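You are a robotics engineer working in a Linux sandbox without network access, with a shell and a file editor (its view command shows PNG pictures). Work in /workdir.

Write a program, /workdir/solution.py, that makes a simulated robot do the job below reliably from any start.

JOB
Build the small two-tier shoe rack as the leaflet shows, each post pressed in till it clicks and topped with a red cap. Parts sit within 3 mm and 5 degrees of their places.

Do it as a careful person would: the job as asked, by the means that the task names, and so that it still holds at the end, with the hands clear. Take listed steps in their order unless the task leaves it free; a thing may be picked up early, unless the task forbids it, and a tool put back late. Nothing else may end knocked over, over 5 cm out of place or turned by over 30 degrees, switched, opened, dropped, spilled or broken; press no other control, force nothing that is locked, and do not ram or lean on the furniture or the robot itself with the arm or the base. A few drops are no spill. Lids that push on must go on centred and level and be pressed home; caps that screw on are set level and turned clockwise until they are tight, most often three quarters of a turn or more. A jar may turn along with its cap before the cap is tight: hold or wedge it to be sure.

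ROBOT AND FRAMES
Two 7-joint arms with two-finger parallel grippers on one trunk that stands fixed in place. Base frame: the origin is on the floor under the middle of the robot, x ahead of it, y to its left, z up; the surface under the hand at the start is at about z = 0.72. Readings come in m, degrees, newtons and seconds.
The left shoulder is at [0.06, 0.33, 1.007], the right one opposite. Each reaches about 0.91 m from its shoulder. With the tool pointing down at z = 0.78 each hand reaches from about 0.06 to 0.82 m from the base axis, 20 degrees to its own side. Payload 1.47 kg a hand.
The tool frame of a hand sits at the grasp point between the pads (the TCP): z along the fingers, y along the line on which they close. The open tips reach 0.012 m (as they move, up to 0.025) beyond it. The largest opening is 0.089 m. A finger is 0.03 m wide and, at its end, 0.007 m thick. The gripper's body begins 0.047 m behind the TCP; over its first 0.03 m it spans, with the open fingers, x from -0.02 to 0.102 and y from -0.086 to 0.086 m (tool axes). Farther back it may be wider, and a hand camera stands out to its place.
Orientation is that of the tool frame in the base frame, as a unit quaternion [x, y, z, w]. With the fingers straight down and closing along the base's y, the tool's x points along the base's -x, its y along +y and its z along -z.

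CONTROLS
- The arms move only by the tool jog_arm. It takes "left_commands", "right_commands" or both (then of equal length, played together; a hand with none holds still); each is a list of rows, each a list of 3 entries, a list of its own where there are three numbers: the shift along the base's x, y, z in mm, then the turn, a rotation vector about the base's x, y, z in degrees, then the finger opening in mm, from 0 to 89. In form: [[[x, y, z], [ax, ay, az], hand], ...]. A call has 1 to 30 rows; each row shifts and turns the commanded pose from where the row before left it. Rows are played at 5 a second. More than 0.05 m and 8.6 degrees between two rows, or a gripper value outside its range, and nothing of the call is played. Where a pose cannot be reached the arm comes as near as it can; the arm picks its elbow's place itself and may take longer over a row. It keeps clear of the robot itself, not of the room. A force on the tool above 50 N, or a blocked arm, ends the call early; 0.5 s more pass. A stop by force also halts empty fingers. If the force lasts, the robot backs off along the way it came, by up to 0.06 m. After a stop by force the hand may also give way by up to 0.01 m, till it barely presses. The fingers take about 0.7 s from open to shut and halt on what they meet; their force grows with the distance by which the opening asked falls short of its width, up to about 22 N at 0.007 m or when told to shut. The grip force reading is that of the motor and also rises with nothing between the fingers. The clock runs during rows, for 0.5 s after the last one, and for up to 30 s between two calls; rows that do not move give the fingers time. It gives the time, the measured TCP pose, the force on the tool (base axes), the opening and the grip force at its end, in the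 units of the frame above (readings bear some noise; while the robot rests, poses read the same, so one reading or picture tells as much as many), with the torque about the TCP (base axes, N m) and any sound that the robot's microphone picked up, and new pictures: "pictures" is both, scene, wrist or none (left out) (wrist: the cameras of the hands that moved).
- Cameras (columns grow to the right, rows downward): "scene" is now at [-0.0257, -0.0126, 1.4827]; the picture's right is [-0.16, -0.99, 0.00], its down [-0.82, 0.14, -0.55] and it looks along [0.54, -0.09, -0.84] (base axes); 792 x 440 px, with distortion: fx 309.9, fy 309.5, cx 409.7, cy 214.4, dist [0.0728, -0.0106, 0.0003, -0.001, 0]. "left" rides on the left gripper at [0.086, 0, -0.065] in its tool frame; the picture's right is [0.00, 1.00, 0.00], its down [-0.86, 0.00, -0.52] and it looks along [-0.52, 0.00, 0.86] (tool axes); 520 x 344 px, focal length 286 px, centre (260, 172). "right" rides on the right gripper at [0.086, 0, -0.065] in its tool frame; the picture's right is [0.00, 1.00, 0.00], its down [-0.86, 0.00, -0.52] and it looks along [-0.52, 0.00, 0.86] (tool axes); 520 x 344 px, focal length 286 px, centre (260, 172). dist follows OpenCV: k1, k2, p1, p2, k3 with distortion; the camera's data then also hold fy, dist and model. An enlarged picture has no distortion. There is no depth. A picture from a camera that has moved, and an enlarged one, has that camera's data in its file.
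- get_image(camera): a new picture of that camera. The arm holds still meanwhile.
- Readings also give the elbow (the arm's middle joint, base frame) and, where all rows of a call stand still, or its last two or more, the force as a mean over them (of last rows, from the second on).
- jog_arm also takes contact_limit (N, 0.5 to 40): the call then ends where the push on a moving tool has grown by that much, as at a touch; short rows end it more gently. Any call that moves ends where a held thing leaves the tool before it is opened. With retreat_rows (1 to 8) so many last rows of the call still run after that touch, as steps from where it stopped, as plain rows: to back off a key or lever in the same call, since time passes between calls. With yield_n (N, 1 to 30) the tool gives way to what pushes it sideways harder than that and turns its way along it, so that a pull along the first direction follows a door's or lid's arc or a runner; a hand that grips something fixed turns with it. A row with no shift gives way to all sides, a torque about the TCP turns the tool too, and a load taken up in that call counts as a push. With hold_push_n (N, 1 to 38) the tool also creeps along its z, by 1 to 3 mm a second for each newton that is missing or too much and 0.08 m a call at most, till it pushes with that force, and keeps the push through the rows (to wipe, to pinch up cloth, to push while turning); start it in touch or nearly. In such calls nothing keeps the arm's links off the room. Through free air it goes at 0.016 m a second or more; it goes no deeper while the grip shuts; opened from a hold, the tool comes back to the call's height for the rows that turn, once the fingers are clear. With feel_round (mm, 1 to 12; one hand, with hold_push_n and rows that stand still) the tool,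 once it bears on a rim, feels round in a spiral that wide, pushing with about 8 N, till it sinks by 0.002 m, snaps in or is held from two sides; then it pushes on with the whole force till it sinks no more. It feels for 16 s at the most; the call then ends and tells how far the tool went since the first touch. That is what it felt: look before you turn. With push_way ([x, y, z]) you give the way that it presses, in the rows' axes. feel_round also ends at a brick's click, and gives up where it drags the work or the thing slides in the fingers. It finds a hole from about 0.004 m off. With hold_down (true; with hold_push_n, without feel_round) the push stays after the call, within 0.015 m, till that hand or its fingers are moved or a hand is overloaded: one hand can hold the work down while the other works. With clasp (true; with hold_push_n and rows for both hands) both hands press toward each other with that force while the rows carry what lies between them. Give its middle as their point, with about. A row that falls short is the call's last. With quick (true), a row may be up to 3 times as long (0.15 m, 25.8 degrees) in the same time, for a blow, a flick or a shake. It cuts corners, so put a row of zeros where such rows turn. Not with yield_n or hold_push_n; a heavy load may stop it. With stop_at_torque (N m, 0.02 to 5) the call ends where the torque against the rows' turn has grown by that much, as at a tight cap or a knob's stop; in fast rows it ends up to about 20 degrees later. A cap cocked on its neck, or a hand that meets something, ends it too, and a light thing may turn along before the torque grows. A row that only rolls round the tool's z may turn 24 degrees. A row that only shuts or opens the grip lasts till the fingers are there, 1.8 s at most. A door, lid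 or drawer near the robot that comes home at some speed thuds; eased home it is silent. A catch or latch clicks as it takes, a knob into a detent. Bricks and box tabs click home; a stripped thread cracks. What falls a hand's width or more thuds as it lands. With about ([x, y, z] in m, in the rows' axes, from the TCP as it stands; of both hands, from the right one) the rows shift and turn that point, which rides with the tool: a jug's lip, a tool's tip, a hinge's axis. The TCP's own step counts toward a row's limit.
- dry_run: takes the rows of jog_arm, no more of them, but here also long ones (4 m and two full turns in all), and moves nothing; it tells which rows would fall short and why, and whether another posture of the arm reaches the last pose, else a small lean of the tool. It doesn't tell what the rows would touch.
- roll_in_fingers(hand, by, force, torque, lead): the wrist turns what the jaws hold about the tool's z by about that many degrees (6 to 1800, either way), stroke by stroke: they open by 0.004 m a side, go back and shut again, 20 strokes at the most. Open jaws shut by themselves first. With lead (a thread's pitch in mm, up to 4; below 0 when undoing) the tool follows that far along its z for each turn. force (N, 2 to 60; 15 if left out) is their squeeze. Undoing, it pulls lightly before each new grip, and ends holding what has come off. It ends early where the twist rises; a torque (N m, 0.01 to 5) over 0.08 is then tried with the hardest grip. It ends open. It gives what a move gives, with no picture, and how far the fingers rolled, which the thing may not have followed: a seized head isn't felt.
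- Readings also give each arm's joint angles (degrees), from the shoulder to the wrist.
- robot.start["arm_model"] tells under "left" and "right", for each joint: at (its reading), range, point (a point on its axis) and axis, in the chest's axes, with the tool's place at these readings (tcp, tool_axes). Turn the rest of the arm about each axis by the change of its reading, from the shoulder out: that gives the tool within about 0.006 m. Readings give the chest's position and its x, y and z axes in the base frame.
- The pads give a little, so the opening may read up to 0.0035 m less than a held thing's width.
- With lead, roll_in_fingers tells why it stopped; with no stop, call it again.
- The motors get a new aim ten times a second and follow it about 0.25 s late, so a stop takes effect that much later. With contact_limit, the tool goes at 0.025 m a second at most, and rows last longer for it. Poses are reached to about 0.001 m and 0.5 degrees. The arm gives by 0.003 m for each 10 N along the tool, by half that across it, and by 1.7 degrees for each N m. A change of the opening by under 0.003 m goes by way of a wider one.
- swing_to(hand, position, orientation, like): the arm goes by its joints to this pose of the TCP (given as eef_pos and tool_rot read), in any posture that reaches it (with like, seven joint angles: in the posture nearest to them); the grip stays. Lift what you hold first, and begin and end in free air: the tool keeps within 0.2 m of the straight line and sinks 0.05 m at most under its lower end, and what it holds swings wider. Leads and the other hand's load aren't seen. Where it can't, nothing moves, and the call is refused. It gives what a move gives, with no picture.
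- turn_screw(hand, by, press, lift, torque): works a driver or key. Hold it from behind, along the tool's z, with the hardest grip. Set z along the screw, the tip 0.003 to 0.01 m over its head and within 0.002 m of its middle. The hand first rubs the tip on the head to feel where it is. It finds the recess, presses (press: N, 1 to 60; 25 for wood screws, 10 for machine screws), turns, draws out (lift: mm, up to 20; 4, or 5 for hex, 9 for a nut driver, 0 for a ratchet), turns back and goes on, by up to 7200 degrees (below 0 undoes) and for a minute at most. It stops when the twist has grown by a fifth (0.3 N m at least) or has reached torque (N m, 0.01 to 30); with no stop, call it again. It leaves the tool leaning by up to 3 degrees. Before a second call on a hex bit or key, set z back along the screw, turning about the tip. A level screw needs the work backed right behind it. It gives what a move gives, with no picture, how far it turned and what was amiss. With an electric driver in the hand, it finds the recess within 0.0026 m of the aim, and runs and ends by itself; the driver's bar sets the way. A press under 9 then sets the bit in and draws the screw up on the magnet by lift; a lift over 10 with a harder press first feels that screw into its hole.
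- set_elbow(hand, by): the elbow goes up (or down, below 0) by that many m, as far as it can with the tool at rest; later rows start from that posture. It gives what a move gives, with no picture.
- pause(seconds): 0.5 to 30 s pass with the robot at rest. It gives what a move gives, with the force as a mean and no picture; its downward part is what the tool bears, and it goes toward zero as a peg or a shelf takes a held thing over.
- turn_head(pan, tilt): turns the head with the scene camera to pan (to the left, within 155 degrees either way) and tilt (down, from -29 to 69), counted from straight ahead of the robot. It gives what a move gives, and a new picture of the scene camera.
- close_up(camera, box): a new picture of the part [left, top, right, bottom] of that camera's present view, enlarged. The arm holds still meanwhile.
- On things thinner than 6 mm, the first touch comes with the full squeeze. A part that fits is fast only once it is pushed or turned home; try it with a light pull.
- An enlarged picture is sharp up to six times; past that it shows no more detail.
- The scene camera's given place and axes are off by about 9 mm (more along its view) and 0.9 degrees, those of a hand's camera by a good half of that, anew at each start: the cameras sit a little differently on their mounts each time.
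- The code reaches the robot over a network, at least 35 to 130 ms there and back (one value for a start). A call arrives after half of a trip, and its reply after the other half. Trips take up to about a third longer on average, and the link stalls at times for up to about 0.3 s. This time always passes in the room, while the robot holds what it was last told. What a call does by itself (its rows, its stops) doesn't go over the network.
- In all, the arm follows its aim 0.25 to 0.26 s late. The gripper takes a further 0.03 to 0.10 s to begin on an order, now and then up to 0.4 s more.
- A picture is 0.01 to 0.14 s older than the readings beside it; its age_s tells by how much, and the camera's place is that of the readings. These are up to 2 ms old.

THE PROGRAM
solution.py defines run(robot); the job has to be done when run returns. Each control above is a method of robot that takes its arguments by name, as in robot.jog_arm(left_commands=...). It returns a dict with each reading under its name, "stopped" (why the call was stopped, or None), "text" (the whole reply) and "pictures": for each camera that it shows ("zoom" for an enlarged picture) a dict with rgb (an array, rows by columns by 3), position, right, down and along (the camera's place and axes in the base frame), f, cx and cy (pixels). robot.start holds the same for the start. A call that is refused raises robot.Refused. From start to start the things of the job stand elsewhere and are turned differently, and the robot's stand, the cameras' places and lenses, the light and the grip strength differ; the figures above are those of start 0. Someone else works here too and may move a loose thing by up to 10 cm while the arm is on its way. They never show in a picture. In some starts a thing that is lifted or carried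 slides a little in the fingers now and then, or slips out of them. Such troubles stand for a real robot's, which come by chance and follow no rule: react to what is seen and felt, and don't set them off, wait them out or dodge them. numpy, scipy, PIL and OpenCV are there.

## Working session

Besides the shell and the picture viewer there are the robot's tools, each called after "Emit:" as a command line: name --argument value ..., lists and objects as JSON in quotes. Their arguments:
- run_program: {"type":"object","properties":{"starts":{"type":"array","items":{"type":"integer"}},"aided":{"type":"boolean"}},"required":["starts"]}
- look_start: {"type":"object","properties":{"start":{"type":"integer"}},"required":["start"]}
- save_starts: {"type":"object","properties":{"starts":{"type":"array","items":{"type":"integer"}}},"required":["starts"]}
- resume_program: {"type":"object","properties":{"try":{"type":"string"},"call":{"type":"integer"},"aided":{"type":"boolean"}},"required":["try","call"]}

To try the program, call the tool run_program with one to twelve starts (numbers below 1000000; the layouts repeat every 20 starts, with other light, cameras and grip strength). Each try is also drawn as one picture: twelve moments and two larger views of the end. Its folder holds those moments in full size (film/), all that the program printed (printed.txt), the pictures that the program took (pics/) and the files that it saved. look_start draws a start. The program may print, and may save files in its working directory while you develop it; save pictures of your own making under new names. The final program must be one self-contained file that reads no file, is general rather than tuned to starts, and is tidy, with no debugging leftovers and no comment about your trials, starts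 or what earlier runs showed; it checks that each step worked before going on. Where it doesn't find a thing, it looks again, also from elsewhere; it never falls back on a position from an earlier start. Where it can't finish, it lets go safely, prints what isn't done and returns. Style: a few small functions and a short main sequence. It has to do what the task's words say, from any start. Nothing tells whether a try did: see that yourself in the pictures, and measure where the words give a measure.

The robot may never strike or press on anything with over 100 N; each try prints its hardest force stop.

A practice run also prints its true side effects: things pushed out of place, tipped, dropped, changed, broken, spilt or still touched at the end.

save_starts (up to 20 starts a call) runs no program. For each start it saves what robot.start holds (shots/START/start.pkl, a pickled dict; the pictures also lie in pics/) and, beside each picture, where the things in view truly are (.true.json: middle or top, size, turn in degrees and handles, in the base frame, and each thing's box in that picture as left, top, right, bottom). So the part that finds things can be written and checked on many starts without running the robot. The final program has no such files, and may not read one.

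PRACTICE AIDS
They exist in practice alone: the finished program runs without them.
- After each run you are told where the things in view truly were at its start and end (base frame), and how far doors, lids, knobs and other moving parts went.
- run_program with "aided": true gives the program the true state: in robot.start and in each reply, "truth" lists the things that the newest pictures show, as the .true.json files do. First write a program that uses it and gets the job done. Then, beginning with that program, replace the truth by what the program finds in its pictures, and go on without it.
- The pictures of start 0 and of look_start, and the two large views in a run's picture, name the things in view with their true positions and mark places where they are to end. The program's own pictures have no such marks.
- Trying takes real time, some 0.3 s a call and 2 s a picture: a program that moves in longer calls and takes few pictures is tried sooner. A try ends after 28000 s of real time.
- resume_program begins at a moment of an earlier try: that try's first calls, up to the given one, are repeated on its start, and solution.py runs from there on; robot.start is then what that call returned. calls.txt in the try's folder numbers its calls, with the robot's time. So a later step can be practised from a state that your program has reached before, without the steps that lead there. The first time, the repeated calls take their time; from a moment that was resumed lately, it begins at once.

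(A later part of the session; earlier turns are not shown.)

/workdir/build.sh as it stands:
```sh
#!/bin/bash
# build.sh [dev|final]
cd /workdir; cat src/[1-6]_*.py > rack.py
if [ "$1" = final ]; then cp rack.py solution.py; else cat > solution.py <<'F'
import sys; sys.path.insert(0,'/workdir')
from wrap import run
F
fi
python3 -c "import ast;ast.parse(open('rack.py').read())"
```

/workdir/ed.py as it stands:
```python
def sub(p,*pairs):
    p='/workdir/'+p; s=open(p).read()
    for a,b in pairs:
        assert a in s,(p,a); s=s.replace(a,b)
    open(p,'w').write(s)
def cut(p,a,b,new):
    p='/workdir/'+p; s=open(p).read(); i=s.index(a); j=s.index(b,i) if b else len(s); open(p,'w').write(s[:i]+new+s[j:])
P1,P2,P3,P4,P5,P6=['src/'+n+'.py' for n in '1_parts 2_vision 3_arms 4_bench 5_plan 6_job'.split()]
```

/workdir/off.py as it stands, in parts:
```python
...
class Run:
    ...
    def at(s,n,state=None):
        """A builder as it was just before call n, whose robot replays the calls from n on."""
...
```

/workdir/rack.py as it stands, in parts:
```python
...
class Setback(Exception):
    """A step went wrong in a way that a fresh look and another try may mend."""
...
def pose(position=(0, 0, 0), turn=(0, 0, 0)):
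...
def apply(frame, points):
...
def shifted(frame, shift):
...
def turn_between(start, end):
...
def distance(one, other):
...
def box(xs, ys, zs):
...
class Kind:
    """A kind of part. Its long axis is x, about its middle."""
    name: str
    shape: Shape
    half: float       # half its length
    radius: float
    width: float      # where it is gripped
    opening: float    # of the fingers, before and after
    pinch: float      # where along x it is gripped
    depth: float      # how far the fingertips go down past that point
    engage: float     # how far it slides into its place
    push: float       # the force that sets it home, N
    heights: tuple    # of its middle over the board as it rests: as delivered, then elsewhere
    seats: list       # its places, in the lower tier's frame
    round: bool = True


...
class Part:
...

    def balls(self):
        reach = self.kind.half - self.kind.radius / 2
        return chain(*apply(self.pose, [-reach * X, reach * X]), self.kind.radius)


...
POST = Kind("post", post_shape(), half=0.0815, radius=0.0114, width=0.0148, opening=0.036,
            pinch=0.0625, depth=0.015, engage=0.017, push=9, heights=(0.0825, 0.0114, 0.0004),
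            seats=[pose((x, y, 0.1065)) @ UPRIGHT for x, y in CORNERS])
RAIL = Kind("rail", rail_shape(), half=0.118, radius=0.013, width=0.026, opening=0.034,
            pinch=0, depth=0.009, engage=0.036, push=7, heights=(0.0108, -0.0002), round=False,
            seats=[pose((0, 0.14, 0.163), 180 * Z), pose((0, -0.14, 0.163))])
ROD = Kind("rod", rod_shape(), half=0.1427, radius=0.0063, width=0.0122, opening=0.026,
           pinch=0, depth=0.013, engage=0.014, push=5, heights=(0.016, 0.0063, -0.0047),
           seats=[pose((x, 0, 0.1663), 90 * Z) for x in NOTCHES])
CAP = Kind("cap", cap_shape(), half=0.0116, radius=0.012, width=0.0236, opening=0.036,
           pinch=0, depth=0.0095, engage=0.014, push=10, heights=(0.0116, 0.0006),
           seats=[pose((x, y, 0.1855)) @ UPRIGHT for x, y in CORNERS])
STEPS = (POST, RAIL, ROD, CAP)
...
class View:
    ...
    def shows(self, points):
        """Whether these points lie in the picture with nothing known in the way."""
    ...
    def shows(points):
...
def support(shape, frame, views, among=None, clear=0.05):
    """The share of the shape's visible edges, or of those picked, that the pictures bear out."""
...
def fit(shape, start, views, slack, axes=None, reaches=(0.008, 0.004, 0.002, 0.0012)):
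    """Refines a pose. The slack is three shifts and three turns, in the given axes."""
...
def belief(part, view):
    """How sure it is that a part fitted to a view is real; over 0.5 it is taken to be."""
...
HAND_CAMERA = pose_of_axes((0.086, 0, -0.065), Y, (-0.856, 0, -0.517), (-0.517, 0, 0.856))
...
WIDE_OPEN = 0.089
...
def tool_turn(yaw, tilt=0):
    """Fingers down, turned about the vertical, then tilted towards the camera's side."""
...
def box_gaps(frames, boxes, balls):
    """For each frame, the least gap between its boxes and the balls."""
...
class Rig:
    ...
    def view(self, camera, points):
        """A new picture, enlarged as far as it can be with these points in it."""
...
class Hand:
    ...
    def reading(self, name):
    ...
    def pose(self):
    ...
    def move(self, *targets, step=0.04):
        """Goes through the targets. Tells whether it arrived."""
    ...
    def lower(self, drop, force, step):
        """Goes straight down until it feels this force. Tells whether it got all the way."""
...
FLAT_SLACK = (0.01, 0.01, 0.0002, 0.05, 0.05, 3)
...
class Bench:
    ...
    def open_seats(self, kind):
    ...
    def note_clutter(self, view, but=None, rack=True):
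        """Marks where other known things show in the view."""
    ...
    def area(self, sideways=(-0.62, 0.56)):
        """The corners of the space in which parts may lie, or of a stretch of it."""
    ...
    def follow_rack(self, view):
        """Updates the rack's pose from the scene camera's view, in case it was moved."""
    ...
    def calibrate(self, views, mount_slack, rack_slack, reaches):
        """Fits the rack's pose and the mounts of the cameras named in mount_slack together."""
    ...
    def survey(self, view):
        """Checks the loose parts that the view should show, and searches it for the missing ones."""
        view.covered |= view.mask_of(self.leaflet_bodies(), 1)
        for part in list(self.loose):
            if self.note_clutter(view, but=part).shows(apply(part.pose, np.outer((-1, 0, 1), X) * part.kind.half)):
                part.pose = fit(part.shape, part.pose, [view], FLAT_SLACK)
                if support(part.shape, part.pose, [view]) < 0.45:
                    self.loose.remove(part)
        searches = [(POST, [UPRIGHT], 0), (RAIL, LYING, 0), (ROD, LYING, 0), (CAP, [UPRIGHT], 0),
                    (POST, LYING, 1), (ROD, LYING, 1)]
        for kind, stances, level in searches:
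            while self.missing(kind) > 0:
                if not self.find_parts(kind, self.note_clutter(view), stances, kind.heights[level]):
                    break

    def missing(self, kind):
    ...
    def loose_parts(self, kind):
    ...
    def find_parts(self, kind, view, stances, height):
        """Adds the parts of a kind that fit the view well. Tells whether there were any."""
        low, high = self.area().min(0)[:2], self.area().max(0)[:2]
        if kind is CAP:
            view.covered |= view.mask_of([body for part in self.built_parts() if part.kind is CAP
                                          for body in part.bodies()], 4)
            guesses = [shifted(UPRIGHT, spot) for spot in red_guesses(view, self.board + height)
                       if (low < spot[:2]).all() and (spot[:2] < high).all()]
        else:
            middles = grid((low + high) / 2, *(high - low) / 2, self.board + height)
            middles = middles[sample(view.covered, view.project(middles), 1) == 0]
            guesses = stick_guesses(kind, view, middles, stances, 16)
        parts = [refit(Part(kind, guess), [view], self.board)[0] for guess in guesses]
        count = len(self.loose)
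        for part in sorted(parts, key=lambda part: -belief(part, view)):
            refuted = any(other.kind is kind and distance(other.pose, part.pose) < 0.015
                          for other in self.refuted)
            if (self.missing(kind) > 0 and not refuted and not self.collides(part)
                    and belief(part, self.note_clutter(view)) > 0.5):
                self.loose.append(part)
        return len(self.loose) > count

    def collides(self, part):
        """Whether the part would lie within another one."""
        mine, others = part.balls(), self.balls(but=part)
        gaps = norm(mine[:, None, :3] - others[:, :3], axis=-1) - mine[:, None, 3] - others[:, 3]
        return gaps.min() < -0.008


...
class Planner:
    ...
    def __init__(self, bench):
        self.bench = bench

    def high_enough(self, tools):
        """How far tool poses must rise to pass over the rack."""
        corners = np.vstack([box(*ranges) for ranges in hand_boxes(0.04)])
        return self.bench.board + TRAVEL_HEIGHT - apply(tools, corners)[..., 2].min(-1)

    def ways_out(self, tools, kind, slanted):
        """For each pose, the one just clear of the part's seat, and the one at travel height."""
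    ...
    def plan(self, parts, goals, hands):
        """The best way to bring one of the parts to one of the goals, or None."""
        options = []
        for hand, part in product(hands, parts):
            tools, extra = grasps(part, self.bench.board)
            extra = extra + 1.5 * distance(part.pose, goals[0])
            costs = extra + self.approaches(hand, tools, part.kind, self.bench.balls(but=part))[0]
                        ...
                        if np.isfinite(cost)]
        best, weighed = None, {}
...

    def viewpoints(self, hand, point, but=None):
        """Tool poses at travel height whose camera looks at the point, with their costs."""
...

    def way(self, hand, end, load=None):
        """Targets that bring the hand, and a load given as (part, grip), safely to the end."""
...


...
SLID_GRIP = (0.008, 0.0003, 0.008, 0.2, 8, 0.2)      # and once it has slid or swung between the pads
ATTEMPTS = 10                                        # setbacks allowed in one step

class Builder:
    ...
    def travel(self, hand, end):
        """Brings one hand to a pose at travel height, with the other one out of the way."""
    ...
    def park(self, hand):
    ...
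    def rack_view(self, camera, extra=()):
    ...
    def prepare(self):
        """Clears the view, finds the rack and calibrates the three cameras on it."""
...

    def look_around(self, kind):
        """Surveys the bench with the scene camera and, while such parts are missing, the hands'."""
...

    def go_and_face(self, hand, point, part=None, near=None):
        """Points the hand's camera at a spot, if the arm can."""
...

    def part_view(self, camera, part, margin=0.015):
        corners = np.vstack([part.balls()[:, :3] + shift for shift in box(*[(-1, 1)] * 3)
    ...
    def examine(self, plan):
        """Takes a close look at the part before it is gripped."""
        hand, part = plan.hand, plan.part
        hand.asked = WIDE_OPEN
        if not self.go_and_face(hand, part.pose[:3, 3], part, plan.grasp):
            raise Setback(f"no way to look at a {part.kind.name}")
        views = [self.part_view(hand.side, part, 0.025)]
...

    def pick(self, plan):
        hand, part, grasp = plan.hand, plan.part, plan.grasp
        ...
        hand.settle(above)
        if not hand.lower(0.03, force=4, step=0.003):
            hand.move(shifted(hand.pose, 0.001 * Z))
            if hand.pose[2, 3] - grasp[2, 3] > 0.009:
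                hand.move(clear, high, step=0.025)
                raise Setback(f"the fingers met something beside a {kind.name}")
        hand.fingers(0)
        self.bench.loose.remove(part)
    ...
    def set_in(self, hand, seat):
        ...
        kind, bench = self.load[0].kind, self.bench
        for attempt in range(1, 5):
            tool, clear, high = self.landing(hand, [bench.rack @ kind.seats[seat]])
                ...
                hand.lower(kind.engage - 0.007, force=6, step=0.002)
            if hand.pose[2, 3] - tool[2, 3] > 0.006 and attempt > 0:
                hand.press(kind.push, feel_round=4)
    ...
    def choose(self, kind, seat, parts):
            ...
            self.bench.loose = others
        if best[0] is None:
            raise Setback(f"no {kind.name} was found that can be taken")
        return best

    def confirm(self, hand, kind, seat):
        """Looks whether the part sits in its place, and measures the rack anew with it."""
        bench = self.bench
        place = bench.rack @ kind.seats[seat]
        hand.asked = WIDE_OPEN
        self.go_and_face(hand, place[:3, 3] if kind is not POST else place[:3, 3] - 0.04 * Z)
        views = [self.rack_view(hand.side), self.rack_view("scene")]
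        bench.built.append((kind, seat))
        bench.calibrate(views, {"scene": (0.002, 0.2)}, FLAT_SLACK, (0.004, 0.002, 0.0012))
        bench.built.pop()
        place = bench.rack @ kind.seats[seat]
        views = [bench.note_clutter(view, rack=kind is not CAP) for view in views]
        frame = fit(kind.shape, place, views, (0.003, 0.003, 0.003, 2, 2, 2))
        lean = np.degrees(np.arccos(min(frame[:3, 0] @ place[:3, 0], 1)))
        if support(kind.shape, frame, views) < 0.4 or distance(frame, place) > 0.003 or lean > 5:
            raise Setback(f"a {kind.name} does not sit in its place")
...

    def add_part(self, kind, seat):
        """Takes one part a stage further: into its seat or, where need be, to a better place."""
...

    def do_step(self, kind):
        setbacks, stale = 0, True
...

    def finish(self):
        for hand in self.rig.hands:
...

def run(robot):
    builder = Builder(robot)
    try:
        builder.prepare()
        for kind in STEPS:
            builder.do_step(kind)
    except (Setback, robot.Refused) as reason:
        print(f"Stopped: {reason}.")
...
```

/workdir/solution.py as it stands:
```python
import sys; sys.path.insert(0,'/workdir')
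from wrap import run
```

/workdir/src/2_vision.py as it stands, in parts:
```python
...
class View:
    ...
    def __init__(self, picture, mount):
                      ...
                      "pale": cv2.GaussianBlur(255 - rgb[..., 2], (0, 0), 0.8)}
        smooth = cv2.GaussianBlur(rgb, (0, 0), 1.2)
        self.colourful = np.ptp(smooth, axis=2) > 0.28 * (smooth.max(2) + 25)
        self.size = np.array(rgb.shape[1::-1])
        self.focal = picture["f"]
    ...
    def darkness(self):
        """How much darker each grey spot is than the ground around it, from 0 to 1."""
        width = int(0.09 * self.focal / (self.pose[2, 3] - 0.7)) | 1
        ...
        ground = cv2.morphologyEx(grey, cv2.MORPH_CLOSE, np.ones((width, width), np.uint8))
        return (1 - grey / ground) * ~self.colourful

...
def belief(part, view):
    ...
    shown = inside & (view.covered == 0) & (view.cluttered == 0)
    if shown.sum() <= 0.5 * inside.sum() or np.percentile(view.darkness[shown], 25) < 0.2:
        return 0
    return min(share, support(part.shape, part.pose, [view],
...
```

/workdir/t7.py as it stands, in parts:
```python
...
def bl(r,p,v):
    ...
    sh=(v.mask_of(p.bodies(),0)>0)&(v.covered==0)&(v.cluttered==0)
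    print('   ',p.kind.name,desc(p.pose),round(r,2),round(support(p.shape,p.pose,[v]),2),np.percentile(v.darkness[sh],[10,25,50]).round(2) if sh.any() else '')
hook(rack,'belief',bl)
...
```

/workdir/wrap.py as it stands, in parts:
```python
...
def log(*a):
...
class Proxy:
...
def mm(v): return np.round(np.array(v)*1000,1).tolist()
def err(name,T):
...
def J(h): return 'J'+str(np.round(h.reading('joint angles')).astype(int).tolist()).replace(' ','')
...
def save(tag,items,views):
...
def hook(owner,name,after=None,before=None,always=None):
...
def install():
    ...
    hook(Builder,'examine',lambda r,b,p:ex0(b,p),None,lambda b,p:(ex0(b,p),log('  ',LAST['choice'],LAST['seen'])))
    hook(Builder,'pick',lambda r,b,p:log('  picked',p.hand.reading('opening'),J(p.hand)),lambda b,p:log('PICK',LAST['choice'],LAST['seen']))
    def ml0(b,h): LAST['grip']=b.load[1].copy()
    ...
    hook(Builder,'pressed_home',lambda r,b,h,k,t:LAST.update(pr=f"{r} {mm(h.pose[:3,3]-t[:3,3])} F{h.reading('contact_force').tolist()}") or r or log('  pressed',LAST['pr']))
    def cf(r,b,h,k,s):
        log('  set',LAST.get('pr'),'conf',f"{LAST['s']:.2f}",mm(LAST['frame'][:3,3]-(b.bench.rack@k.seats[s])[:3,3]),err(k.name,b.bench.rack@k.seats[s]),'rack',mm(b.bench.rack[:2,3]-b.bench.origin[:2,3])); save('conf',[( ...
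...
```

```bash
cd /workdir && cat > e1.py <<'E'
from ed import *
sub(P2,('each grey spot','each spot'),('return (1 - grey / ground) * ~self.colourful','return 1 - grey / ground'),
('''        smooth = cv2.GaussianBlur(rgb, (0, 0), 1.2)
        self.colourful = np.ptp(smooth, axis=2) > 0.28 * (smooth.max(2) + 25)
''','''        self.colourful = np.ptp(rgb, axis=2) > 0.28 * rgb.max(2) + 10
'''),
('''    if shown.sum() <= 0.5 * inside.sum() or np.percentile(view.darkness[shown], 25) < 0.2:
''','''    if (shown.sum() <= 0.5 * inside.sum() or np.percentile(view.darkness[shown], 25) < 0.2
            or view.colourful[shown].mean() > 0.5):
'''))
E
python3 e1.py && ./build.sh dev && sed -i 's/if sh.any() else/if sh.any() else/; s/round(2) if sh.any()/round(2).tolist()+[v.colourful[sh].mean().round(2)] if sh.any()/' t7.py && python3 t7.py | awk '!s[$2$3$4$5]++' | grep -v rod
```

```text
    post [561, -325, 813] el90 0.97 0.97 [0.47, 0.68, 0.77, np.float64(0.07)]
    post [491, -325, 813] el90 0.98 0.98 [0.5, 0.68, 0.76, np.float64(0.06)]
    post [701, -325, 813] el90 0.98 0.98 [0.46, 0.67, 0.77, np.float64(0.13)]
    post [631, -325, 813] el90 0.95 0.95 [0.48, 0.68, 0.77, np.float64(0.11)]
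    post [549, -318, 813] el90 0.42 0.61 [0.3, 0.64, 0.77, np.float64(0.15)]
    rail [737, -227, 741] az1.9 el-0 0.96 0.96 [0.55, 0.63, 0.66, np.float64(0.03)]
    rail [734, -280, 741] az-2.8 el-0 0.96 0.96 [0.58, 0.66, 0.67, np.float64(0.03)]
    rail [633, 65, 741] az-90.1 el-0 0 0.63 [0.27, 0.28, 0.31, np.float64(0.0)]
    rail [588, 66, 741] az-89.9 el0 0 0.7 [0.28, 0.29, 0.32, np.float64(0.0)]
    rail [650, 27, 741] az90.2 el-0 0 0.93 [0.27, 0.29, 0.36, np.float64(0.0)]
    rail [650, 55, 741] az90.0 el-0 0 0.88 [0.27, 0.29, 0.37, np.float64(0.0)]
    rail [605, 26, 741] az90.1 el-0 0 0.94 [0.27, 0.29, 0.32, np.float64(0.0)]
    rail [650, 55, 741] az90.4 el0 0 0.93 [0.27, 0.29, 0.36, np.float64(0.0)]
 37    0 survey scene +post[491,-325] +post[701,-325] +post[561,-325] +post[631,-325] +rail[737,-227]2 +rail[734,-280]-3 +cap[453,99] +cap[446,-153] +cap[460,-66] missing [0, 0, 4, 1]
    post [551, -375, 813] el90 0.94 0.94 [0.5, 0.71, 0.79, np.float64(0.14)]
    post [481, -375, 813] el90 0.96 0.96 [0.57, 0.73, 0.8, np.float64(0.09)]
    post [411, -375, 813] el90 0.94 0.94 [0.57, 0.72, 0.8, np.float64(0.07)]
    post [341, -376, 813] el90 0.62 0.79 [0.62, 0.7, 0.77, np.float64(0.05)]
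    post [541, -368, 813] el90 0.42 0.62 [0.31, 0.7, 0.79, np.float64(0.19)]
    rail [515, -332, 742] az2.1 el-0 0.83 0.87 [0.66, 0.68, 0.7, np.float64(0.02)]
    rail [446, -475, 742] az-4.7 el0 0.56 0.67 [0.1, 0.53, 0.65, np.float64(0.21)]
 37    0 survey scene +post[481,-375] +post[551,-375] +post[411,-375] +post[341,-376] +rail[515,-332]2 +rail[446,-475]-5 +cap[314,-111] +cap[304,106] +cap[298,-250] +cap[275,-34] missing [0, 0, 4, 0]
    post [480, -375, 813] el90 0.93 0.94 [0.61, 0.7, 0.77, np.float64(0.05)]
    post [340, -375, 813] el90 0.94 0.94 [0.61, 0.69, 0.76, np.float64(0.04)]
    rail [514, -332, 742] az2.2 el0 0.78 0.85 [0.48, 0.51, 0.56, np.float64(0.02)]
    post [410, -225, 813] el90 0.91 0.91 [0.41, 0.49, 0.6, np.float64(0.23)]
    post [550, -224, 813] el90 0.98 0.98 [0.52, 0.64, 0.73, np.float64(0.05)]
```

```bash
cd /workdir && cat > e1.py <<'E'
from ed import *
sub(P1,('''    engage: float     # how far it slides into its place
''','''    slack: float      # how much less will do where they meet something
    engage: float     # how far it slides into its place
'''),
('depth=0.015, engage=0.017, push=9, heights=(0.0825, 0.0114, 0.0004),\n','depth=0.015, slack=0.009, engage=0.017, push=9,\n            heights=(0.0825, 0.0114, 0.0004),\n'),
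('opening=0.034,','opening=0.032,'),
('depth=0.009, engage=0.036, push=7, heights=(0.0108, -0.0002), round=False,\n','depth=0.009, slack=0.012, engage=0.036, push=7,\n            heights=(0.0108, -0.0002), round=False,\n'),
('depth=0.013, engage=0.014, push=5, heights=(0.016, 0.0063, -0.0047),\n','depth=0.013, slack=0.009, engage=0.014, push=5,\n           heights=(0.016, 0.0063, -0.0047),\n'),
('depth=0.0095, engage=0.014, push=10, heights=(0.0116, 0.0006),\n','depth=0.0095, slack=0.006, engage=0.014, push=10,\n           heights=(0.0116, 0.0006),\n'),
('''    def balls(self):
        reach''','''    def spine(self):
        """Its two ends and its middle."""
        return apply(self.pose, np.outer((-1, 0, 1), self.kind.half * X))

    def balls(self):
        reach'''))
cut(P4,'        for part in list(self.loose):','        searches =','''        for part in list(self.loose) if view.camera == "scene" else []:
            if self.note_clutter(view, but=part).shows(part.spine()):
                part.pose = fit(part.shape, part.pose, [view], FLAT_SLACK)
                if belief(part, view) < 0.6:
                    self.loose.remove(part)
''')
sub(P4,('''            refuted = any(other.kind is kind and distance(other.pose, part.pose) < 0.015
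                          for other in self.refuted)
            if (self.missing(kind) > 0 and not refuted and''','''            doubts = sum(other.kind is kind and distance(other.pose, part.pose) < 0.015
                         for other in self.refuted)
            if (self.missing(kind) > 0 and doubts < 2 and'''),
('''    def collides(self, part):''','''    def seated(self, kind, seat, views):
        """How well the views bear out that a seat is filled."""
        built, self.built = self.built, [entry for entry in self.built if entry != (kind, seat)]
        views = [self.note_clutter(view, rack=kind is not CAP) for view in views]
        self.built = built
        frame = fit(kind.shape, self.rack @ kind.seats[seat], views, (0.0003,) * 3 + (0.2,) * 3,
                    reaches=(0.002, 0.0012))
        return support(kind.shape, frame, views)

    def collides(self, part):'''))
sub(P5,('''        self.bench = bench

''','''        self.bench = bench
        self.variety = 0  # grows with each setback, so that the next try goes another way
        self.chance = np.random.default_rng(0)

    def whim(self, count):
        return self.variety * self.chance.random(count)

'''),
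('extra = extra + 1.5 * distance(part.pose, goals[0])','extra = extra + 1.5 * distance(part.pose, goals[0]) + self.whim(len(tools))'))
cut(P5,'    def viewpoints','    def way(','''    def viewpoints(self, hand, point, part=None, standoff=0.3):
        """Tool poses at travel height whose camera looks at the point, with their costs."""
        cameras = np.array([tool_turn(yaw, tilt) @ HAND_CAMERA
                            for yaw in range(0, 360, 30) for tilt in (-12, 0, 15, 30)])
        sight = cameras[:, :3, 2]
        tools = shifted(cameras, point - cameras[:, :3, 3] - standoff * sight) @ inv(HAND_CAMERA)
        tools = shifted(tools, np.maximum(self.high_enough(tools), 0)[:, None] * sight / sight[:, 2:])
        balls = self.bench.balls(part)
        costs = self.costs(hand, tools[None], WIDE_OPEN, balls + (0, 0, 0, 0.01))
        slant = np.degrees(np.arccos(-sight[:, 2]))
        if part is not None:
            line = [((-0.008, 0.008), (-0.008, 0.008), (0, standoff + 0.01))]
            costs += 1.5 * (box_gaps(tools @ HAND_CAMERA, line, balls) < 0.004)
        if part is not None and part.kind is POST and part.stands:
            costs += np.maximum(30 - slant, 0) / 8
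        elif part is not None and part.kind is CAP or standoff > 0.3:
            costs += slant / 25
        return tools, costs + self.whim(len(tools))

''')
cut(P6,'    def look_around','    def part_view','''    def look_around(self, kind, thorough):
        """Surveys the bench with the scene camera and, while such parts are missing, the hands'."""
        bench = self.bench
        for hand in self.rig.hands:
            self.park(hand)
        bench.follow_rack(self.rack_view("scene"))
        for sideways in ((-0.62, 0.02), (-0.08, 0.56)):
            bench.survey(self.rig.view("scene", bench.area(sideways)))
        for y, x in product((-0.42, -0.22, 0, 0.22, 0.42), (-0.12, 0.08)):
            if not bench.loose_parts(kind) or thorough and bench.missing(kind):
                point = apply(bench.origin, [(x, y, 0)])[0]
                hand = self.face(self.rig.hand("left" if point[1] > 0 else "right"), point,
                                 standoff=0.4)
                if hand:
                    bench.survey(self.rig.view(hand.side, box(*[(-1, 1)] * 3) + point))

    def face(self, preferred, point, near=None, **options):
        """Points a hand's camera at a spot. Gives the hand that did, or None if neither can."""
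        near, choices = preferred.pose if near is None else near, []
        for hand in self.rig.hands:
            tools, costs = self.planner.viewpoints(hand, point, **options)
            costs += [norm(turn_between(near, tool)) / 120 for tool in tools] if hand is preferred else 2
            choices.append((costs.min(), hand, tools[costs.argmin()]))
        cost, hand, tool = min(choices, key=lambda choice: choice[0])
        if np.isfinite(cost):
            hand.asked = WIDE_OPEN
            self.travel(hand, tool)
            return hand
        return None

''')
sub(P6,('''        hand, part = plan.hand, plan.part
        hand.asked = WIDE_OPEN
        if not self.go_and_face(hand, part.pose[:3, 3], part, plan.grasp):
''','''        part = plan.part
        hand = self.face(plan.hand, part.pose[:3, 3], plan.grasp, part=part)
        if not hand:
'''),
('''        if not hand.lower(0.03, force=4, step=0.003):
            hand.move(shifted(hand.pose, 0.001 * Z))
            if hand.pose[2, 3] - grasp[2, 3] > 0.009:
                hand.move(clear, high, step=0.025)
                raise Setback(f"the fingers met something beside a {kind.name}")
''','''        if not self.still_there(hand, part):
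            hand.move(high, step=0.025)
            raise Setback(f"a {kind.name} has moved")
        if not hand.lower(0.03, force=4, step=0.003):
            hand.move(shifted(hand.pose, 0.001 * Z))
            if hand.pose[2, 3] - grasp[2, 3] > kind.slack:
                hand.move(clear, high, step=0.025)
                raise Setback(f"the fingers met something beside a {kind.name}")
'''),
('''    def pick(self, plan):''','''    def still_there(self, hand, part):
        """A last look from just above the part; a rod's tips are out of sight from there."""
        if part.kind is ROD:
            return True
        views = [self.part_view(hand.side, part)]
        return support(part.shape, fit(part.shape, part.pose, views, (0.001,) * 3 + (0.5,) * 3), views) > 0.3

    def pick(self, plan):'''),
('for attempt in range(1, 5):','for _ in range(4):'),(' and attempt > 0:',':'),
('''        if best[0] is None:
''','''        if best[0] is None:
            self.bench.refuted.clear()
'''))
cut(P6,'    def confirm','    def add_part','''    def confirm(self, hand, kind, seat):
        """Looks, from up to three sides, whether a seat is filled; measures the rack anew with it."""
        bench, entry = self.bench, (kind, seat)
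        bench.built += [entry] * (entry not in bench.built)
        point = (bench.rack @ kind.seats[seat])[:3, 3] - 0.04 * Z * (kind is POST)
        for turn in (0, 120, 120):
            hand = self.face(hand, point, pose(turn=turn * Z) @ hand.pose) or hand
            views = [self.rack_view(hand.side), self.rack_view("scene")]
            bench.calibrate(views, {"scene": (0.002, 0.2)}, FLAT_SLACK, (0.004, 0.002, 0.0012))
            if bench.seated(kind, seat, views) > 0.5:
                return
        bench.built.remove(entry)
        raise Setback(f"a {kind.name} does not sit in its place")

''')
cut(P6,'    def do_step','    def finish','''    def fill(self, kind, seat):
        """Fills one seat, looking round afresh after each setback."""
        setbacks = 0
        stale = seat == 0 or not self.bench.loose_parts(kind)
        while (kind, seat) not in self.bench.built:
            self.planner.variety = min(0.3 * setbacks, 1.5)
            try:
                if stale:
                    self.look_around(kind, thorough=kind is POST or setbacks > 1)
                stale = False
                self.add_part(kind, seat)
            except Setback as setback:
                print(f"Trying again: {setback}.")
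                setbacks, stale = setbacks + 1, True
                if setbacks > ATTEMPTS:
                    raise

    def review(self):
        """Checks the whole rack at the end, closely wherever the scene camera leaves doubt."""
        bench = self.bench
        for hand in self.rig.hands:
            self.park(hand)
        view = self.rack_view("scene")
        bench.follow_rack(view)
        for kind, seat in [entry for entry in bench.built if bench.seated(*entry, [view]) < 0.45]:
            try:
                self.confirm(self.rig.hand("left" if kind.seats[seat][1, 3] > 0 else "right"),
                             kind, seat)
            except Setback as setback:
                print(f"Found on review: {setback}.")

    def build(self):
        self.prepare()
        for _ in range(3):
            for kind in STEPS:
                for seat in self.bench.open_seats(kind):
                    self.fill(kind, seat)
            self.review()
            if not any(self.bench.open_seats(kind) for kind in STEPS):
                break

''')
sub(P6,('''        builder.prepare()
        for kind in STEPS:
            builder.do_step(kind)
''','''        builder.build()
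'''),('# setbacks allowed in one step','# setbacks allowed for one seat'))
cut('wrap.py','    def cf(r,b,h,k,s):','def run(','''    def sd(r,b,k,s,views):
        if len(views)==1: LAST.setdefault('rev',[]).append(f'{k.name[:2]}{r:.2f}'); return
        log('  set',LAST.pop('pr',''),'conf',f"{r:.2f}",err(k.name,b.rack@k.seats[s]),'rack',mm(b.rack[:2,3]-b.origin[:2,3])); save('conf',[(k.shape,LAST['frame'])],LAST['views'])
    hook(Bench,'seated',sd)
    hook(Builder,'review',lambda r,b:log('review',*LAST.pop('rev',[])))
    def st(r,b,h,p):
        LAST['last']='' if p.kind is ROD else f"last {LAST['s']:.2f}"
        if p.kind is not ROD: save('last',[(p.shape,LAST['frame'])],LAST['views'])
    hook(Builder,'still_there',st)
''')
sub('wrap.py',("log('  picked',p.hand.reading('opening'),J(p.hand))","log('  picked',LAST['last'],p.hand.reading('opening'),J(p.hand))"))
E
python3 e1.py && ./build.sh dev && python3 -m pyflakes rack.py 2>&1 | head; cat > t7.py <<'E'
from off import *
R=Run('009_start1'); b=R.at(154,155); vs=[R.view(154,b),R.view(155,b)]
print([v.camera for v in vs]); b.bench.seated(POST,3,vs)
R=Run('009_start0'); b=R.at(66,67); vs=[R.view(66,b),R.view(67,b)]
for s in range(4): b.bench.seated(POST,s,vs)
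for k in (RAIL,ROD,CAP): b.bench.seated(k,0,vs)
E
python3 t7.py
```

```text
python3.13: No module named pyflakes
['right', 'scene']
155    0   set  conf 0.65 err[-1.2, -50.4, -60.3] rack [-0.1, -0.1]
 67    0   set  conf 0.91 err[0.6, 48.2, -59.8] rack [-0.1, 0.2]
 67    0   set  conf 0.07 err[-209.4, 47.8, -59.8] rack [-0.1, 0.2]
 67    0   set  conf 0.12 err[25.1, 205.2, 24.2] rack [-0.1, 0.2]
 67    0   set  conf 0.04 err[25.1, 204.8, 24.2] rack [-0.1, 0.2]
 67    0   set  conf 0.08 err[-44.4, 442.0, 151.7] y92 rack [-0.1, 0.2]
 67    0   set  conf 0.09 err[95.9, -215.9, 150.0] y0 rack [-0.1, 0.2]
 67    0   set  conf 0.07 err[270.6, 3.2, 174.2] rack [-0.1, 0.2]
```

Emit:
run_program --starts '[0,9,1,5]' --aided true

```text
start 0: the program ran to its end; ended at 897 s after 562 calls; force stops 0; side effects: none; picture: runs/010_start0/film.png
truly, at the start (base frame, m): notched rail middle [0.382, -0.469, 0.742], turned 85.0 degrees; notched rail middle [0.514, -0.332, 0.742], turned 92.0 degrees; steel rod middle [0.44, 0.186, 0.747], turned 0.0 degrees; steel rod middle [0.44, 0.236, 0.747], turned 0.0 degrees; steel rod middle [0.44, 0.286, 0.747], turned 0.0 degrees; steel rod middle [0.44, 0.336, 0.747], turned 0.0 degrees; red end cap middle [0.275, -0.033, 0.742], turned -86.0 degrees; red end cap middle [0.304, 0.107, 0.742], turned -153.0 degrees; red end cap middle [0.314, -0.11, 0.742], turned -21.0 degrees; red end cap middle [0.298, -0.249, 0.742], turned -161.0 degrees; round post middle [0.34, -0.375, 0.813], turned -90.0 degrees; round post middle [0.41, -0.375, 0.813], turned -90.0 degrees; round post middle [0.48, -0.375, 0.813], turned -90.0 degrees; round post middle [0.55, -0.375, 0.813], turned -90.0 degrees; lower tier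 middle [0.47, -0.03, 0.752], turned -90.0 degrees; shoe rack work board middle [0.44, -0.03, 0.734], turned -90.0 degrees
truly, at the end (base frame, m): notched rail middle [0.472, -0.173, 0.894], turned 91.0 degrees; notched rail middle [0.469, 0.107, 0.894], turned -89.0 degrees; steel rod middle [0.405, -0.035, 0.898], turned -89.0 degrees; steel rod middle [0.537, -0.034, 0.898], turned -89.0 degrees; steel rod middle [0.492, -0.034, 0.897], turned -89.0 degrees; steel rod middle [0.449, -0.035, 0.897], turned -89.0 degrees; red end cap middle [0.574, 0.108, 0.917], turned -99.0 degrees; red end cap middle [0.367, -0.174, 0.917], turned 164.0 degrees; red end cap middle [0.577, -0.172, 0.917], turned 91.0 degrees; red end cap middle [0.364, 0.106, 0.917], turned -161.0 degrees; round post middle [0.364, 0.106, 0.838], turned 16.0 degrees; round post middle [0.367, -0.174, 0.838], turned -38.0 degrees; round post middle [0.574, 0.108, 0.838], turned -44.0 degrees; round post middle [0.577, -0.172, 0.838], turned -119.0 degrees
Trying again: a cap has moved.
Trying again: a cap has moved.
Trying again: a cap has moved.
Trying again: a cap has moved.
Trying again: a cap has moved.
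Trying again: a cap has moved.
The shoe rack is built.

start 9: the program ran to its end; ended at 333 s after 212 calls; force stops 0; side effects: none; picture: runs/010_start9/film.png
truly, at the start (base frame, m): notched rail middle [0.736, -0.228, 0.742], turned 92.0 degrees; notched rail middle [0.733, -0.28, 0.742], turned 87.0 degrees; steel rod middle [0.59, 0.236, 0.747], turned 0.0 degrees; steel rod middle [0.59, 0.286, 0.747], turned 0.0 degrees; steel rod middle [0.59, 0.336, 0.747], turned 0.0 degrees; steel rod middle [0.59, 0.386, 0.747], turned 0.0 degrees; red end cap middle [0.445, -0.153, 0.742], turned -52.0 degrees; red end cap middle [0.459, -0.066, 0.742], turned 162.0 degrees; red end cap middle [0.453, 0.099, 0.742], turned 89.0 degrees; red end cap middle [0.436, 0.197, 0.742], turned 155.0 degrees; round post middle [0.49, -0.325, 0.813], turned -90.0 degrees; round post middle [0.56, -0.325, 0.813], turned -90.0 degrees; round post middle [0.63, -0.325, 0.813], turned -90.0 degrees; round post middle [0.7, -0.325, 0.813], turned -90.0 degrees; lower tier middle [0.62, 0.02, 0.752], turned -90.0 degrees; shoe rack work board middle [0.59, 0.02, 0.734], turned -90.0 degrees
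truly, at the end (base frame, m): notched rail middle [0.736, -0.228, 0.742], turned 92.0 degrees; notched rail middle [0.733, -0.28, 0.742], turned 87.0 degrees; steel rod middle [0.59, 0.236, 0.747], turned 0.0 degrees; steel rod middle [0.59, 0.286, 0.747], turned 0.0 degrees; steel rod middle [0.59, 0.336, 0.747], turned 0.0 degrees; steel rod middle [0.59, 0.386, 0.747], turned 0.0 degrees; red end cap middle [0.445, -0.153, 0.742], turned -52.0 degrees; red end cap middle [0.459, -0.066, 0.742], turned 162.0 degrees; red end cap middle [0.453, 0.099, 0.742], turned 89.0 degrees; red end cap middle [0.436, 0.197, 0.742], turned 155.0 degrees; round post middle [0.725, 0.16, 0.838], turned -45.0 degrees; round post middle [0.515, 0.16, 0.838], turned -45.0 degrees; round post middle [0.725, -0.12, 0.838], turned -105.0 degrees; round post middle [0.7, -0.325, 0.813], turned -90.0 degrees
Trying again: a post is not where it was.
Trying again: a post is not where it was.
Trying again: no post was found that can be taken.
Trying again: a post is not where it was.
Trying again: a post is not where it was.
Trying again: no post was found that can be taken.
Trying again: no post was found that can be taken.
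Trying again: no post was found that can be taken.
Trying again: no post was found that can be taken.
Trying again: no post was found that can be taken.
Trying again: no post was found that can be taken.
Trying again: no post was found that can be taken.
Stopped: no post was found that can be taken.
Not fitted: 1 post(s), 2 rail(s), 4 rod(s), 4 cap(s)

start 1: the program ran to its end; ended at 1405 s after 849 calls; force stops 0; side effects: none; picture: runs/010_start1/film.png
truly, at the start (base frame, m): notched rail middle [0.396, -0.093, 0.742], turned 81.0 degrees; notched rail middle [0.46, -0.155, 0.742], turned 90.0 degrees; steel rod middle [0.44, 0.336, 0.747], turned 0.0 degrees; steel rod middle [0.44, 0.386, 0.747], turned 0.0 degrees; steel rod middle [0.44, 0.436, 0.747], turned 0.0 degrees; steel rod middle [0.44, 0.486, 0.747], turned 0.0 degrees; red end cap middle [0.292, 0.244, 0.742], turned 38.0 degrees; red end cap middle [0.29, 0.303, 0.742], turned -3.0 degrees; red end cap middle [0.291, 0.101, 0.742], turned 103.0 degrees; red end cap middle [0.387, -0.278, 0.742], turned 56.0 degrees; round post middle [0.34, -0.225, 0.813], turned -90.0 degrees; round post middle [0.41, -0.225, 0.813], turned -90.0 degrees; round post middle [0.48, -0.225, 0.813], turned -90.0 degrees; round post middle [0.55, -0.225, 0.813], turned -90.0 degrees; lower tier middle [0.47, 0.12, 0.752], turned -90.0 degrees; yellow duster middle [0.585, -0.448, 0.74], its own corners [[0.63, -0.352, 0.73], [0.6, -0.438, 0.72], [0.557, -0.54, 0.729], [0.576, -0.558, 0.747]], 19% lying open
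truly, at the end (base frame, m): notched rail middle [0.307, -0.09, 0.742], turned -180.0 degrees; notched rail middle [0.307, -0.09, 0.764], turned -180.0 degrees; steel rod middle [0.44, 0.337, 0.747], turned 0.0 degrees; steel rod middle [0.44, 0.387, 0.747], turned 0.0 degrees; steel rod middle [0.44, 0.437, 0.747], turned 0.0 degrees; steel rod middle [0.44, 0.487, 0.747], turned 0.0 degrees; red end cap middle [0.292, 0.244, 0.742], turned 38.0 degrees; red end cap middle [0.29, 0.303, 0.742], turned -3.0 degrees; red end cap middle [0.291, 0.101, 0.742], turned 103.0 degrees; red end cap middle [0.387, -0.278, 0.742], turned 56.0 degrees; round post middle [0.372, 0.303, 0.838], turned -76.0 degrees; round post middle [0.582, 0.296, 0.838], turned -32.0 degrees; round post middle [0.362, 0.024, 0.838], turned -107.0 degrees; round post middle [0.571, 0.016, 0.838], turned -90.0 degrees
Trying again: a rail does not sit in its place.
Trying again: a rail is not where it was.
Trying again: a rail is not where it was.
Trying again: a rail would not go in.
Trying again: a rail would not go in.
Trying again: a rail would not go in.
Trying again: a rail would not go in.
Trying again: a rail would not go in.
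Trying again: a rail would not go in.
Trying again: a rail would not go in.
Trying again: a rail would not go in.
Stopped: a rail would not go in.
Not fitted: 2 rail(s), 4 rod(s), 4 cap(s)

start 5: the program ran to its end; ended at 1521 s after 976 calls; force stops 0; side effects: tier knob2 on the floor; picture: runs/010_start5/film.png
truly, at the start (base frame, m): notched rail middle [0.51, -0.19, 0.742], turned -90.0 degrees; notched rail middle [0.675, -0.255, 0.741], turned 79.0 degrees; steel rod middle [0.49, 0.236, 0.747], turned 0.0 degrees; steel rod middle [0.49, 0.286, 0.747], turned 0.0 degrees; steel rod middle [0.49, 0.336, 0.747], turned 0.0 degrees; steel rod middle [0.49, 0.386, 0.747], turned 0.0 degrees; red end cap middle [0.331, 0.118, 0.742], turned -175.0 degrees; red end cap middle [0.336, 0.194, 0.742], turned -105.0 degrees; red end cap middle [0.369, 0.02, 0.742], turned 73.0 degrees; red end cap middle [0.347, -0.112, 0.742], turned -38.0 degrees; round post middle [0.39, -0.325, 0.813], turned -90.0 degrees; round post middle [0.46, -0.325, 0.813], turned -90.0 degrees; round post middle [0.53, -0.325, 0.813], turned -90.0 degrees; round post middle [0.6, -0.325, 0.813], turned -90.0 degrees; lower tier middle [0.52, 0.02, 0.752], turned -90.0 degrees; shoe rack work board middle [0.49, 0.02, 0.734], turned -90.0 degrees
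truly, at the end (base frame, m): notched rail middle [0.492, -0.102, 0.894], turned 88.0 degrees; notched rail middle [0.5, 0.178, 0.894], turned -92.0 degrees; steel rod middle [0.43, 0.041, 0.898], turned -92.0 degrees; steel rod middle [0.563, 0.036, 0.898], turned -92.0 degrees; steel rod middle [0.518, 0.038, 0.897], turned -92.0 degrees; steel rod middle [0.474, 0.039, 0.898], turned -92.0 degrees; red end cap middle [0.606, 0.175, 0.917], turned -71.0 degrees; red end cap middle [0.123, -0.592, 0.012], turned 133.0 degrees; red end cap middle [0.396, 0.181, 0.917], turned -69.0 degrees; red end cap middle [0.598, -0.105, 0.917], turned 66.0 degrees; round post middle [0.606, 0.175, 0.838], turned -47.0 degrees; round post middle [0.396, 0.181, 0.838], turned -55.0 degrees; round post middle [0.387, -0.099, 0.838], turned -107.0 degrees; round post middle [0.597, -0.105, 0.838], turned -19.0 degrees
Trying again: a rail has moved.
Trying again: a rail is not in the fingers.
Trying again: a cap does not sit in its place.
Trying again: a cap would not go in.
Trying again: a cap has moved.
Trying again: a cap has moved.
Trying again: no cap was found that can be taken.
Trying again: no cap was found that can be taken.
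Trying again: no cap was found that can be taken.
Trying again: no cap was found that can be taken.
Trying again: no cap was found that can be taken.
Trying again: no cap was found that can be taken.
Trying again: no cap was found that can be taken.
Trying again: no cap was found that can be taken.
Trying again: no cap was found that can be taken.
Trying again: no cap was found that can be taken.
Trying again: no cap was found that can be taken.
Stopped: no cap was found that can be taken.
Not fitted: 1 cap(s)
```

```bash
cd /workdir; echo == 0; grep -v "survey scene missing" runs/010_start0/log.txt | sed -n '21,200p' | cut -c1-170 | sed 's/ J\[.*//' ; echo == 9; grep -v "survey scene missing" runs/010_start9/log.txt | cut -c1-170 | sed -n '4,32p'
```

```text
== 0
150  208     touch 923.4 3.5
151  210   ! jog_arm the right tool went since the first touch: [-0.0002, 0.0006, -0.0008] | stopped in row 6 (right hand): it sank and bears again, or is held from two s
158  217   set True [-0.6, 1.2, -1.3] F[-3.8, -2.4, 8.6] conf 0.97 err[-0.0, -0.6, -0.8] rack [-1.1, -0.1]
164  227 PICK rail 0 right 1.10 [514, -332, 741] az2.5 el0 yaw182 tilt-0  look 0.86 err[-0.2, -0.5, -0.5] y92
172  237     touch 765.7 4
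176  242   picked last 0.90 0.0264
179  248   held 0.96 0.65 slid [2.0, -0.3, 0.0] -0.5 err[-1.5, -0.5, -0.3] y-90 yaw0 tilt0
192  265   set True [0.7, -0.4, 0.1] F[-2.5, -2.8, 6.3] conf 0.95 err[0.4, -0.6, -0.4] y-89 rack [1.5, -0.8]
194  271 PICK rail 1 right 0.75 [382, -470, 742] az-4.6 el0 yaw175 tilt-0  look 0.95 err[-0.1, -0.5, -0.4] y85
205  285   picked last 0.91 0.0259
208  288   held 0.98 0.80 slid [1.7, 0.1, 0.4] -0.7 err[1.5, 0.7, 0.8] y91 yaw181 tilt0
214  295     touch 944.0 3.5
215  314   ! jog_arm the right tool went since the first touch: [-0.0012, -0.002, -0.0012]
222  322   set True [-0.5, -2.6, -0.6] F[-5.6, 3.9, 6.2] conf 0.91 err[-0.1, -0.4, -0.1] y91 rack [-0.5, -3.5]
228  332 PICK rod 0 left 0.75 [440, 236, 747] az0.4 el0 yaw180 tilt-0  look 0.79 err[0.1, 0.1, -0.3] y0
238  347   picked  0.0123
240  351   held 0.91 slid [-0.6, -0.0, -0.5] 0.2 err[-0.0, 0.2, -0.9] y-89 yaw91 tilt-0
254  367   set True [0.5, -0.5, 0.4] F[1.5, 0.2, 3.5] conf 0.72 err[0.4, 1.0, -0.1] y-89 rack [0.3, -4.2]
256  372 PICK rod 1 left 1.13 [440, 286, 747] az0.4 el0 yaw180 tilt-0  look 0.83 err[-0.1, 0.3, -0.4] y0
266  387   picked  0.0128
268  390   held 0.92 slid [0.1, 0.0, -0.1] 0.0 err[0.4, -0.2, -0.0] y-89 yaw91 tilt0 roll-15
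282  406   set True [0.3, -0.7, 0.2] F[-1.7, 1.5, 3.0] conf 0.74 err[-0.5, 0.6, -1.1] y-89 rack [0.4, -3.9]
284  411 PICK rod 2 left 1.19 [440, 336, 747] az0.4 el-0 yaw180 tilt-0  look 0.79 err[0.0, 0.1, -0.5] y0
294  426   picked  0.0124
296  429   held 0.81 slid [0.1, 0.0, 1.1] 0.0 err[0.2, -0.1, 0.1] y-89 yaw91 tilt0
310  444   set True [0.1, -1.0, 0.7] F[-0.3, 1.7, 4.0] conf 0.72 err[0.7, 0.9, -0.1] y-89 rack [0.5, -3.9]
312  449 PICK rod 3 left 1.01 [440, 186, 747] az0.3 el0 yaw180 tilt-0 roll10  look 0.83 err[-0.1, -0.2, -0.5] y0
322  463   picked  0.013
324  467   held 0.88 slid [0.4, -0.0, -1.7] 0.3 err[-0.1, 0.4, 0.2] y-89 yaw91 tilt0
338  484   set True [0.7, -0.2, 1.2] F[-2.2, -0.2, 5.0] conf 0.76 err[-0.1, 0.7, -1.2] y-89 rack [0.7, -3.3]
344  497 PICK cap 0 left 1.14 [275, -33, 731] el90 yaw120 tilt-0  look 1.00 err[-0.0, -0.3, -10.9]
355  514   picked last 0.98 0.024
358  516   held 0.00 1.00 slid [-2.5, -0.3, -8.7] -0.3 err[-0.4, 1.6, -2.4] t1 yaw106 tilt0
362  522     touch 943.0 3.5
363  526   ! jog_arm the left tool went since the first touch: [-0.0006, 0.0011, -0.012] | stopped in row 6 (left hand): it sank and bears again, or is held from two side
370  533   set True [0.4, 1.1, -2.5] F[-4.3, 1.9, 9.6] conf 0.95 err[0.4, -0.1, -1.3] rack [1.7, -4.1]
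373  544 PICK cap 1 right 1.20 [298, -249, 742] el90 yaw180 tilt-0  look 0.99 err[0.2, -0.3, 0.0]
384  559   picked last 0.95 0.0236
387  561   held 0.67 1.00 slid [-0.0, 0.1, 0.4] 0.0 err[-0.4, -0.1, -1.8] yaw181 tilt-0
393  568     touch 943.0 3.5
394  571   ! jog_arm the right tool went since the first touch: [-0.0003, 0.0003, -0.0111] | stopped in row 6 (right hand): it sank and bears again, or is held from two s
401  578   set True [0.4, 1.7, -0.2] F[-1.8, -3.4, 9.3] conf 0.81 err[-0.1, -0.6, -1.0] rack [1.2, -2.7]
403  583 PICK cap 2 right 0.95 [313, -111, 721] el90 yaw270 tilt-0  look 1.00 err[-0.7, -0.6, -20.6]
411  594 SETBACK a cap has moved
418  610 PICK cap 2 right 1.57 [317, -112, 731] el90 yaw90 tilt-0  look 1.00 err[2.5, -2.0, -10.9]
430  632   picked last 0.70 0.0235
433  636   held 0.00 1.00 slid [-2.0, -0.4, -10.8] -1.2 err[-0.2, 0.6, -1.1] yaw211 tilt-0
439  644     touch 942.9 3.5
440  648   ! jog_arm the right tool went since the first touch: [-0.0021, -0.0014, -0.0117] | stopped in row 6 (right hand): it sank and bears again, or is held from two 
444  653     short right [0.1, -0.0, -4.3] 0.3
447  655   set True [-1.6, -0.6, 0.1] F[-3.8, -1.3, 9.4] conf 0.91 err[-0.4, -0.2, -1.1] rack [-1.1, -4.1]
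449  661 PICK cap 3 right 2.12 [304, 106, 731] el90 yaw345 tilt-24  look 1.00 err[-0.1, -0.7, -11.0]
457  673 SETBACK a cap has moved
465  691 PICK cap 3 left 2.02 [304, 106, 723] el90 yaw15 tilt-24  look 1.00 err[-0.1, -0.9, -18.5]
475  715 SETBACK a cap has moved
482  731 PICK cap 3 right 1.98 [304, 107, 725] el90 yaw330 tilt-24  look 1.00 err[-0.4, -0.5, -16.8]
491  754 SETBACK a cap has moved
497  770 PICK cap 3 right 2.05 [304, 106, 725] el90 yaw0 tilt-24  look 1.00 err[-0.2, -0.6, -17.3]
508  795 SETBACK a cap has moved
516  814 PICK cap 3 left 2.11 [305, 106, 721] el90 yaw30 tilt-24  look 1.00 err[0.5, -0.9, -20.7]
526  838 SETBACK a cap has moved
532  852 PICK cap 3 right 2.23 [306, 105, 731] el90 yaw15 tilt-24  look 1.00 err[2.3, -2.4, -11.0]
543  869   picked last 0.73 0.0232
546  871   held 0.00 0.90 slid [-1.5, 0.1, -13.6] 2.0 err[-3.1, 2.1, 1.5] yaw316 tilt-24
552  878     touch 948.7 3.5
553  884   ! jog_arm the right tool went since the first touch: [-0.0026, 0.0019, -0.0144] | stopped in row 6 (right hand): it sank and bears again, or is held from two s
560  890   set True [-2.1, 3.3, 1.6] F[-2.4, -2.6, 11.1] conf 0.88 err[0.6, -0.8, -1.0] rack [-0.3, -3.1]
562  897 review po0.83 po0.95 po1.00 po0.97 ra0.93 ra0.99 ro0.64 ro0.68 ro0.64 ro0.64 ca0.94 ca0.95 ca0.95 ca0.95
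562  897 END real 1188 cpu 62
== 9
 40   84 PICK post 0 left 2.41 [490, -325, 812] el90 yaw120 tilt24  look 0.99 err[0.0, -0.2, -0.5]
 51  101   picked last 0.91 0.0148 J[28,53,54,62,-48,59,17]
 52  104     short left [-0.6, 2.8, -2.9] 0.5 J[-18,37,49,86,-39,47,25]
 54  104   held 0.83 0.75 slid [-0.5, -0.6, 0.4] -0.3 err[0.3, -1.0, -1.9] yaw165 tilt24 J[-18,37,49,86,-39,47,25]
 65  120     short left [-1.1, -0.1, -4.3] 0.2 J[-25,34,50,91,-36,44,21]
 68  121   set True [0.5, -0.2, -0.5] F[-1.2, 1.6, 8.8] conf 0.88 err[-0.1, 0.0, -1.5] rack [0.1, -0.6]
 72  132 PICK post 1 right 1.21 [560, -324, 813] el90 yaw180 tilt-0  look 0.98 err[-0.2, 0.6, -0.4]
 83  146   picked last 0.99 0.0148 J[2,6,-1,110,0,64,1]
 86  149   held 0.96 0.97 slid [0.0, -0.0, -0.4] -0.1 err[0.0, 0.2, -0.5] yaw225 tilt0 J[32,34,19,71,-11,76,5]
100  167   set True [0.2, 0.8, 0.6] F[-1.3, 0.1, 10.1] conf 0.95 err[0.1, 0.3, -1.5] rack [0.3, 0.0]
102  173 SETBACK a post is not where it was
102  173    post 2 right 1.25 [702, -325, 813] el90 yaw180 tilt12  look 0.47 err[1.8, 0.5, -0.5]
105  177 survey scene +post[702,-324] missing [0, 0, 0, 0]
108  182 PICK post 2 right 1.27 [630, -324, 813] el90 yaw210 tilt12  look 0.98 err[-0.0, 0.8, -0.4]
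119  198   picked last 0.95 0.0148 J[-2,12,0,105,7,54,-36]
122  200   held 0.97 0.93 slid [-0.0, -0.3, -0.9] -0.0 err[-0.1, 0.8, -1.3] yaw195 tilt12 J[22,41,0,61,-1,66,6]
134  216   set True [0.1, -0.3, 0.8] F[-3.1, -1.2, 8.8] conf 0.93 err[0.2, 0.5, -1.4] rack [-0.5, -0.4]
136  221 SETBACK a post is not where it was
136  221    post 3 right 0.73 [702, -324, 813] el90 yaw180 tilt-0  look 0.44 err[1.6, 0.7, -0.4]
141  231     short right [-2.1, -4.4, 2.4] 0.4 J[-1,-21,7,133,-30,58,80]
142  231 survey right missing [1, 0, 0, 0]
144  234 survey right missing [1, 0, 0, 0]
146  236 survey right missing [1, 0, 0, 0]
148  239 survey right missing [1, 0, 0, 0]
149  244     short right [3.9, 2.4, -1.1] 0.2 J[-17,-31,-30,128,-15,80,18]
151  248 survey left missing [1, 0, 0, 0]
153  251 survey left +post[650,323] missing [0, 0, 0, 0]
153  251 SETBACK no post was found that can be taken
158  261 survey scene -post[646,328] missing [1, 0, 0, 0]
```

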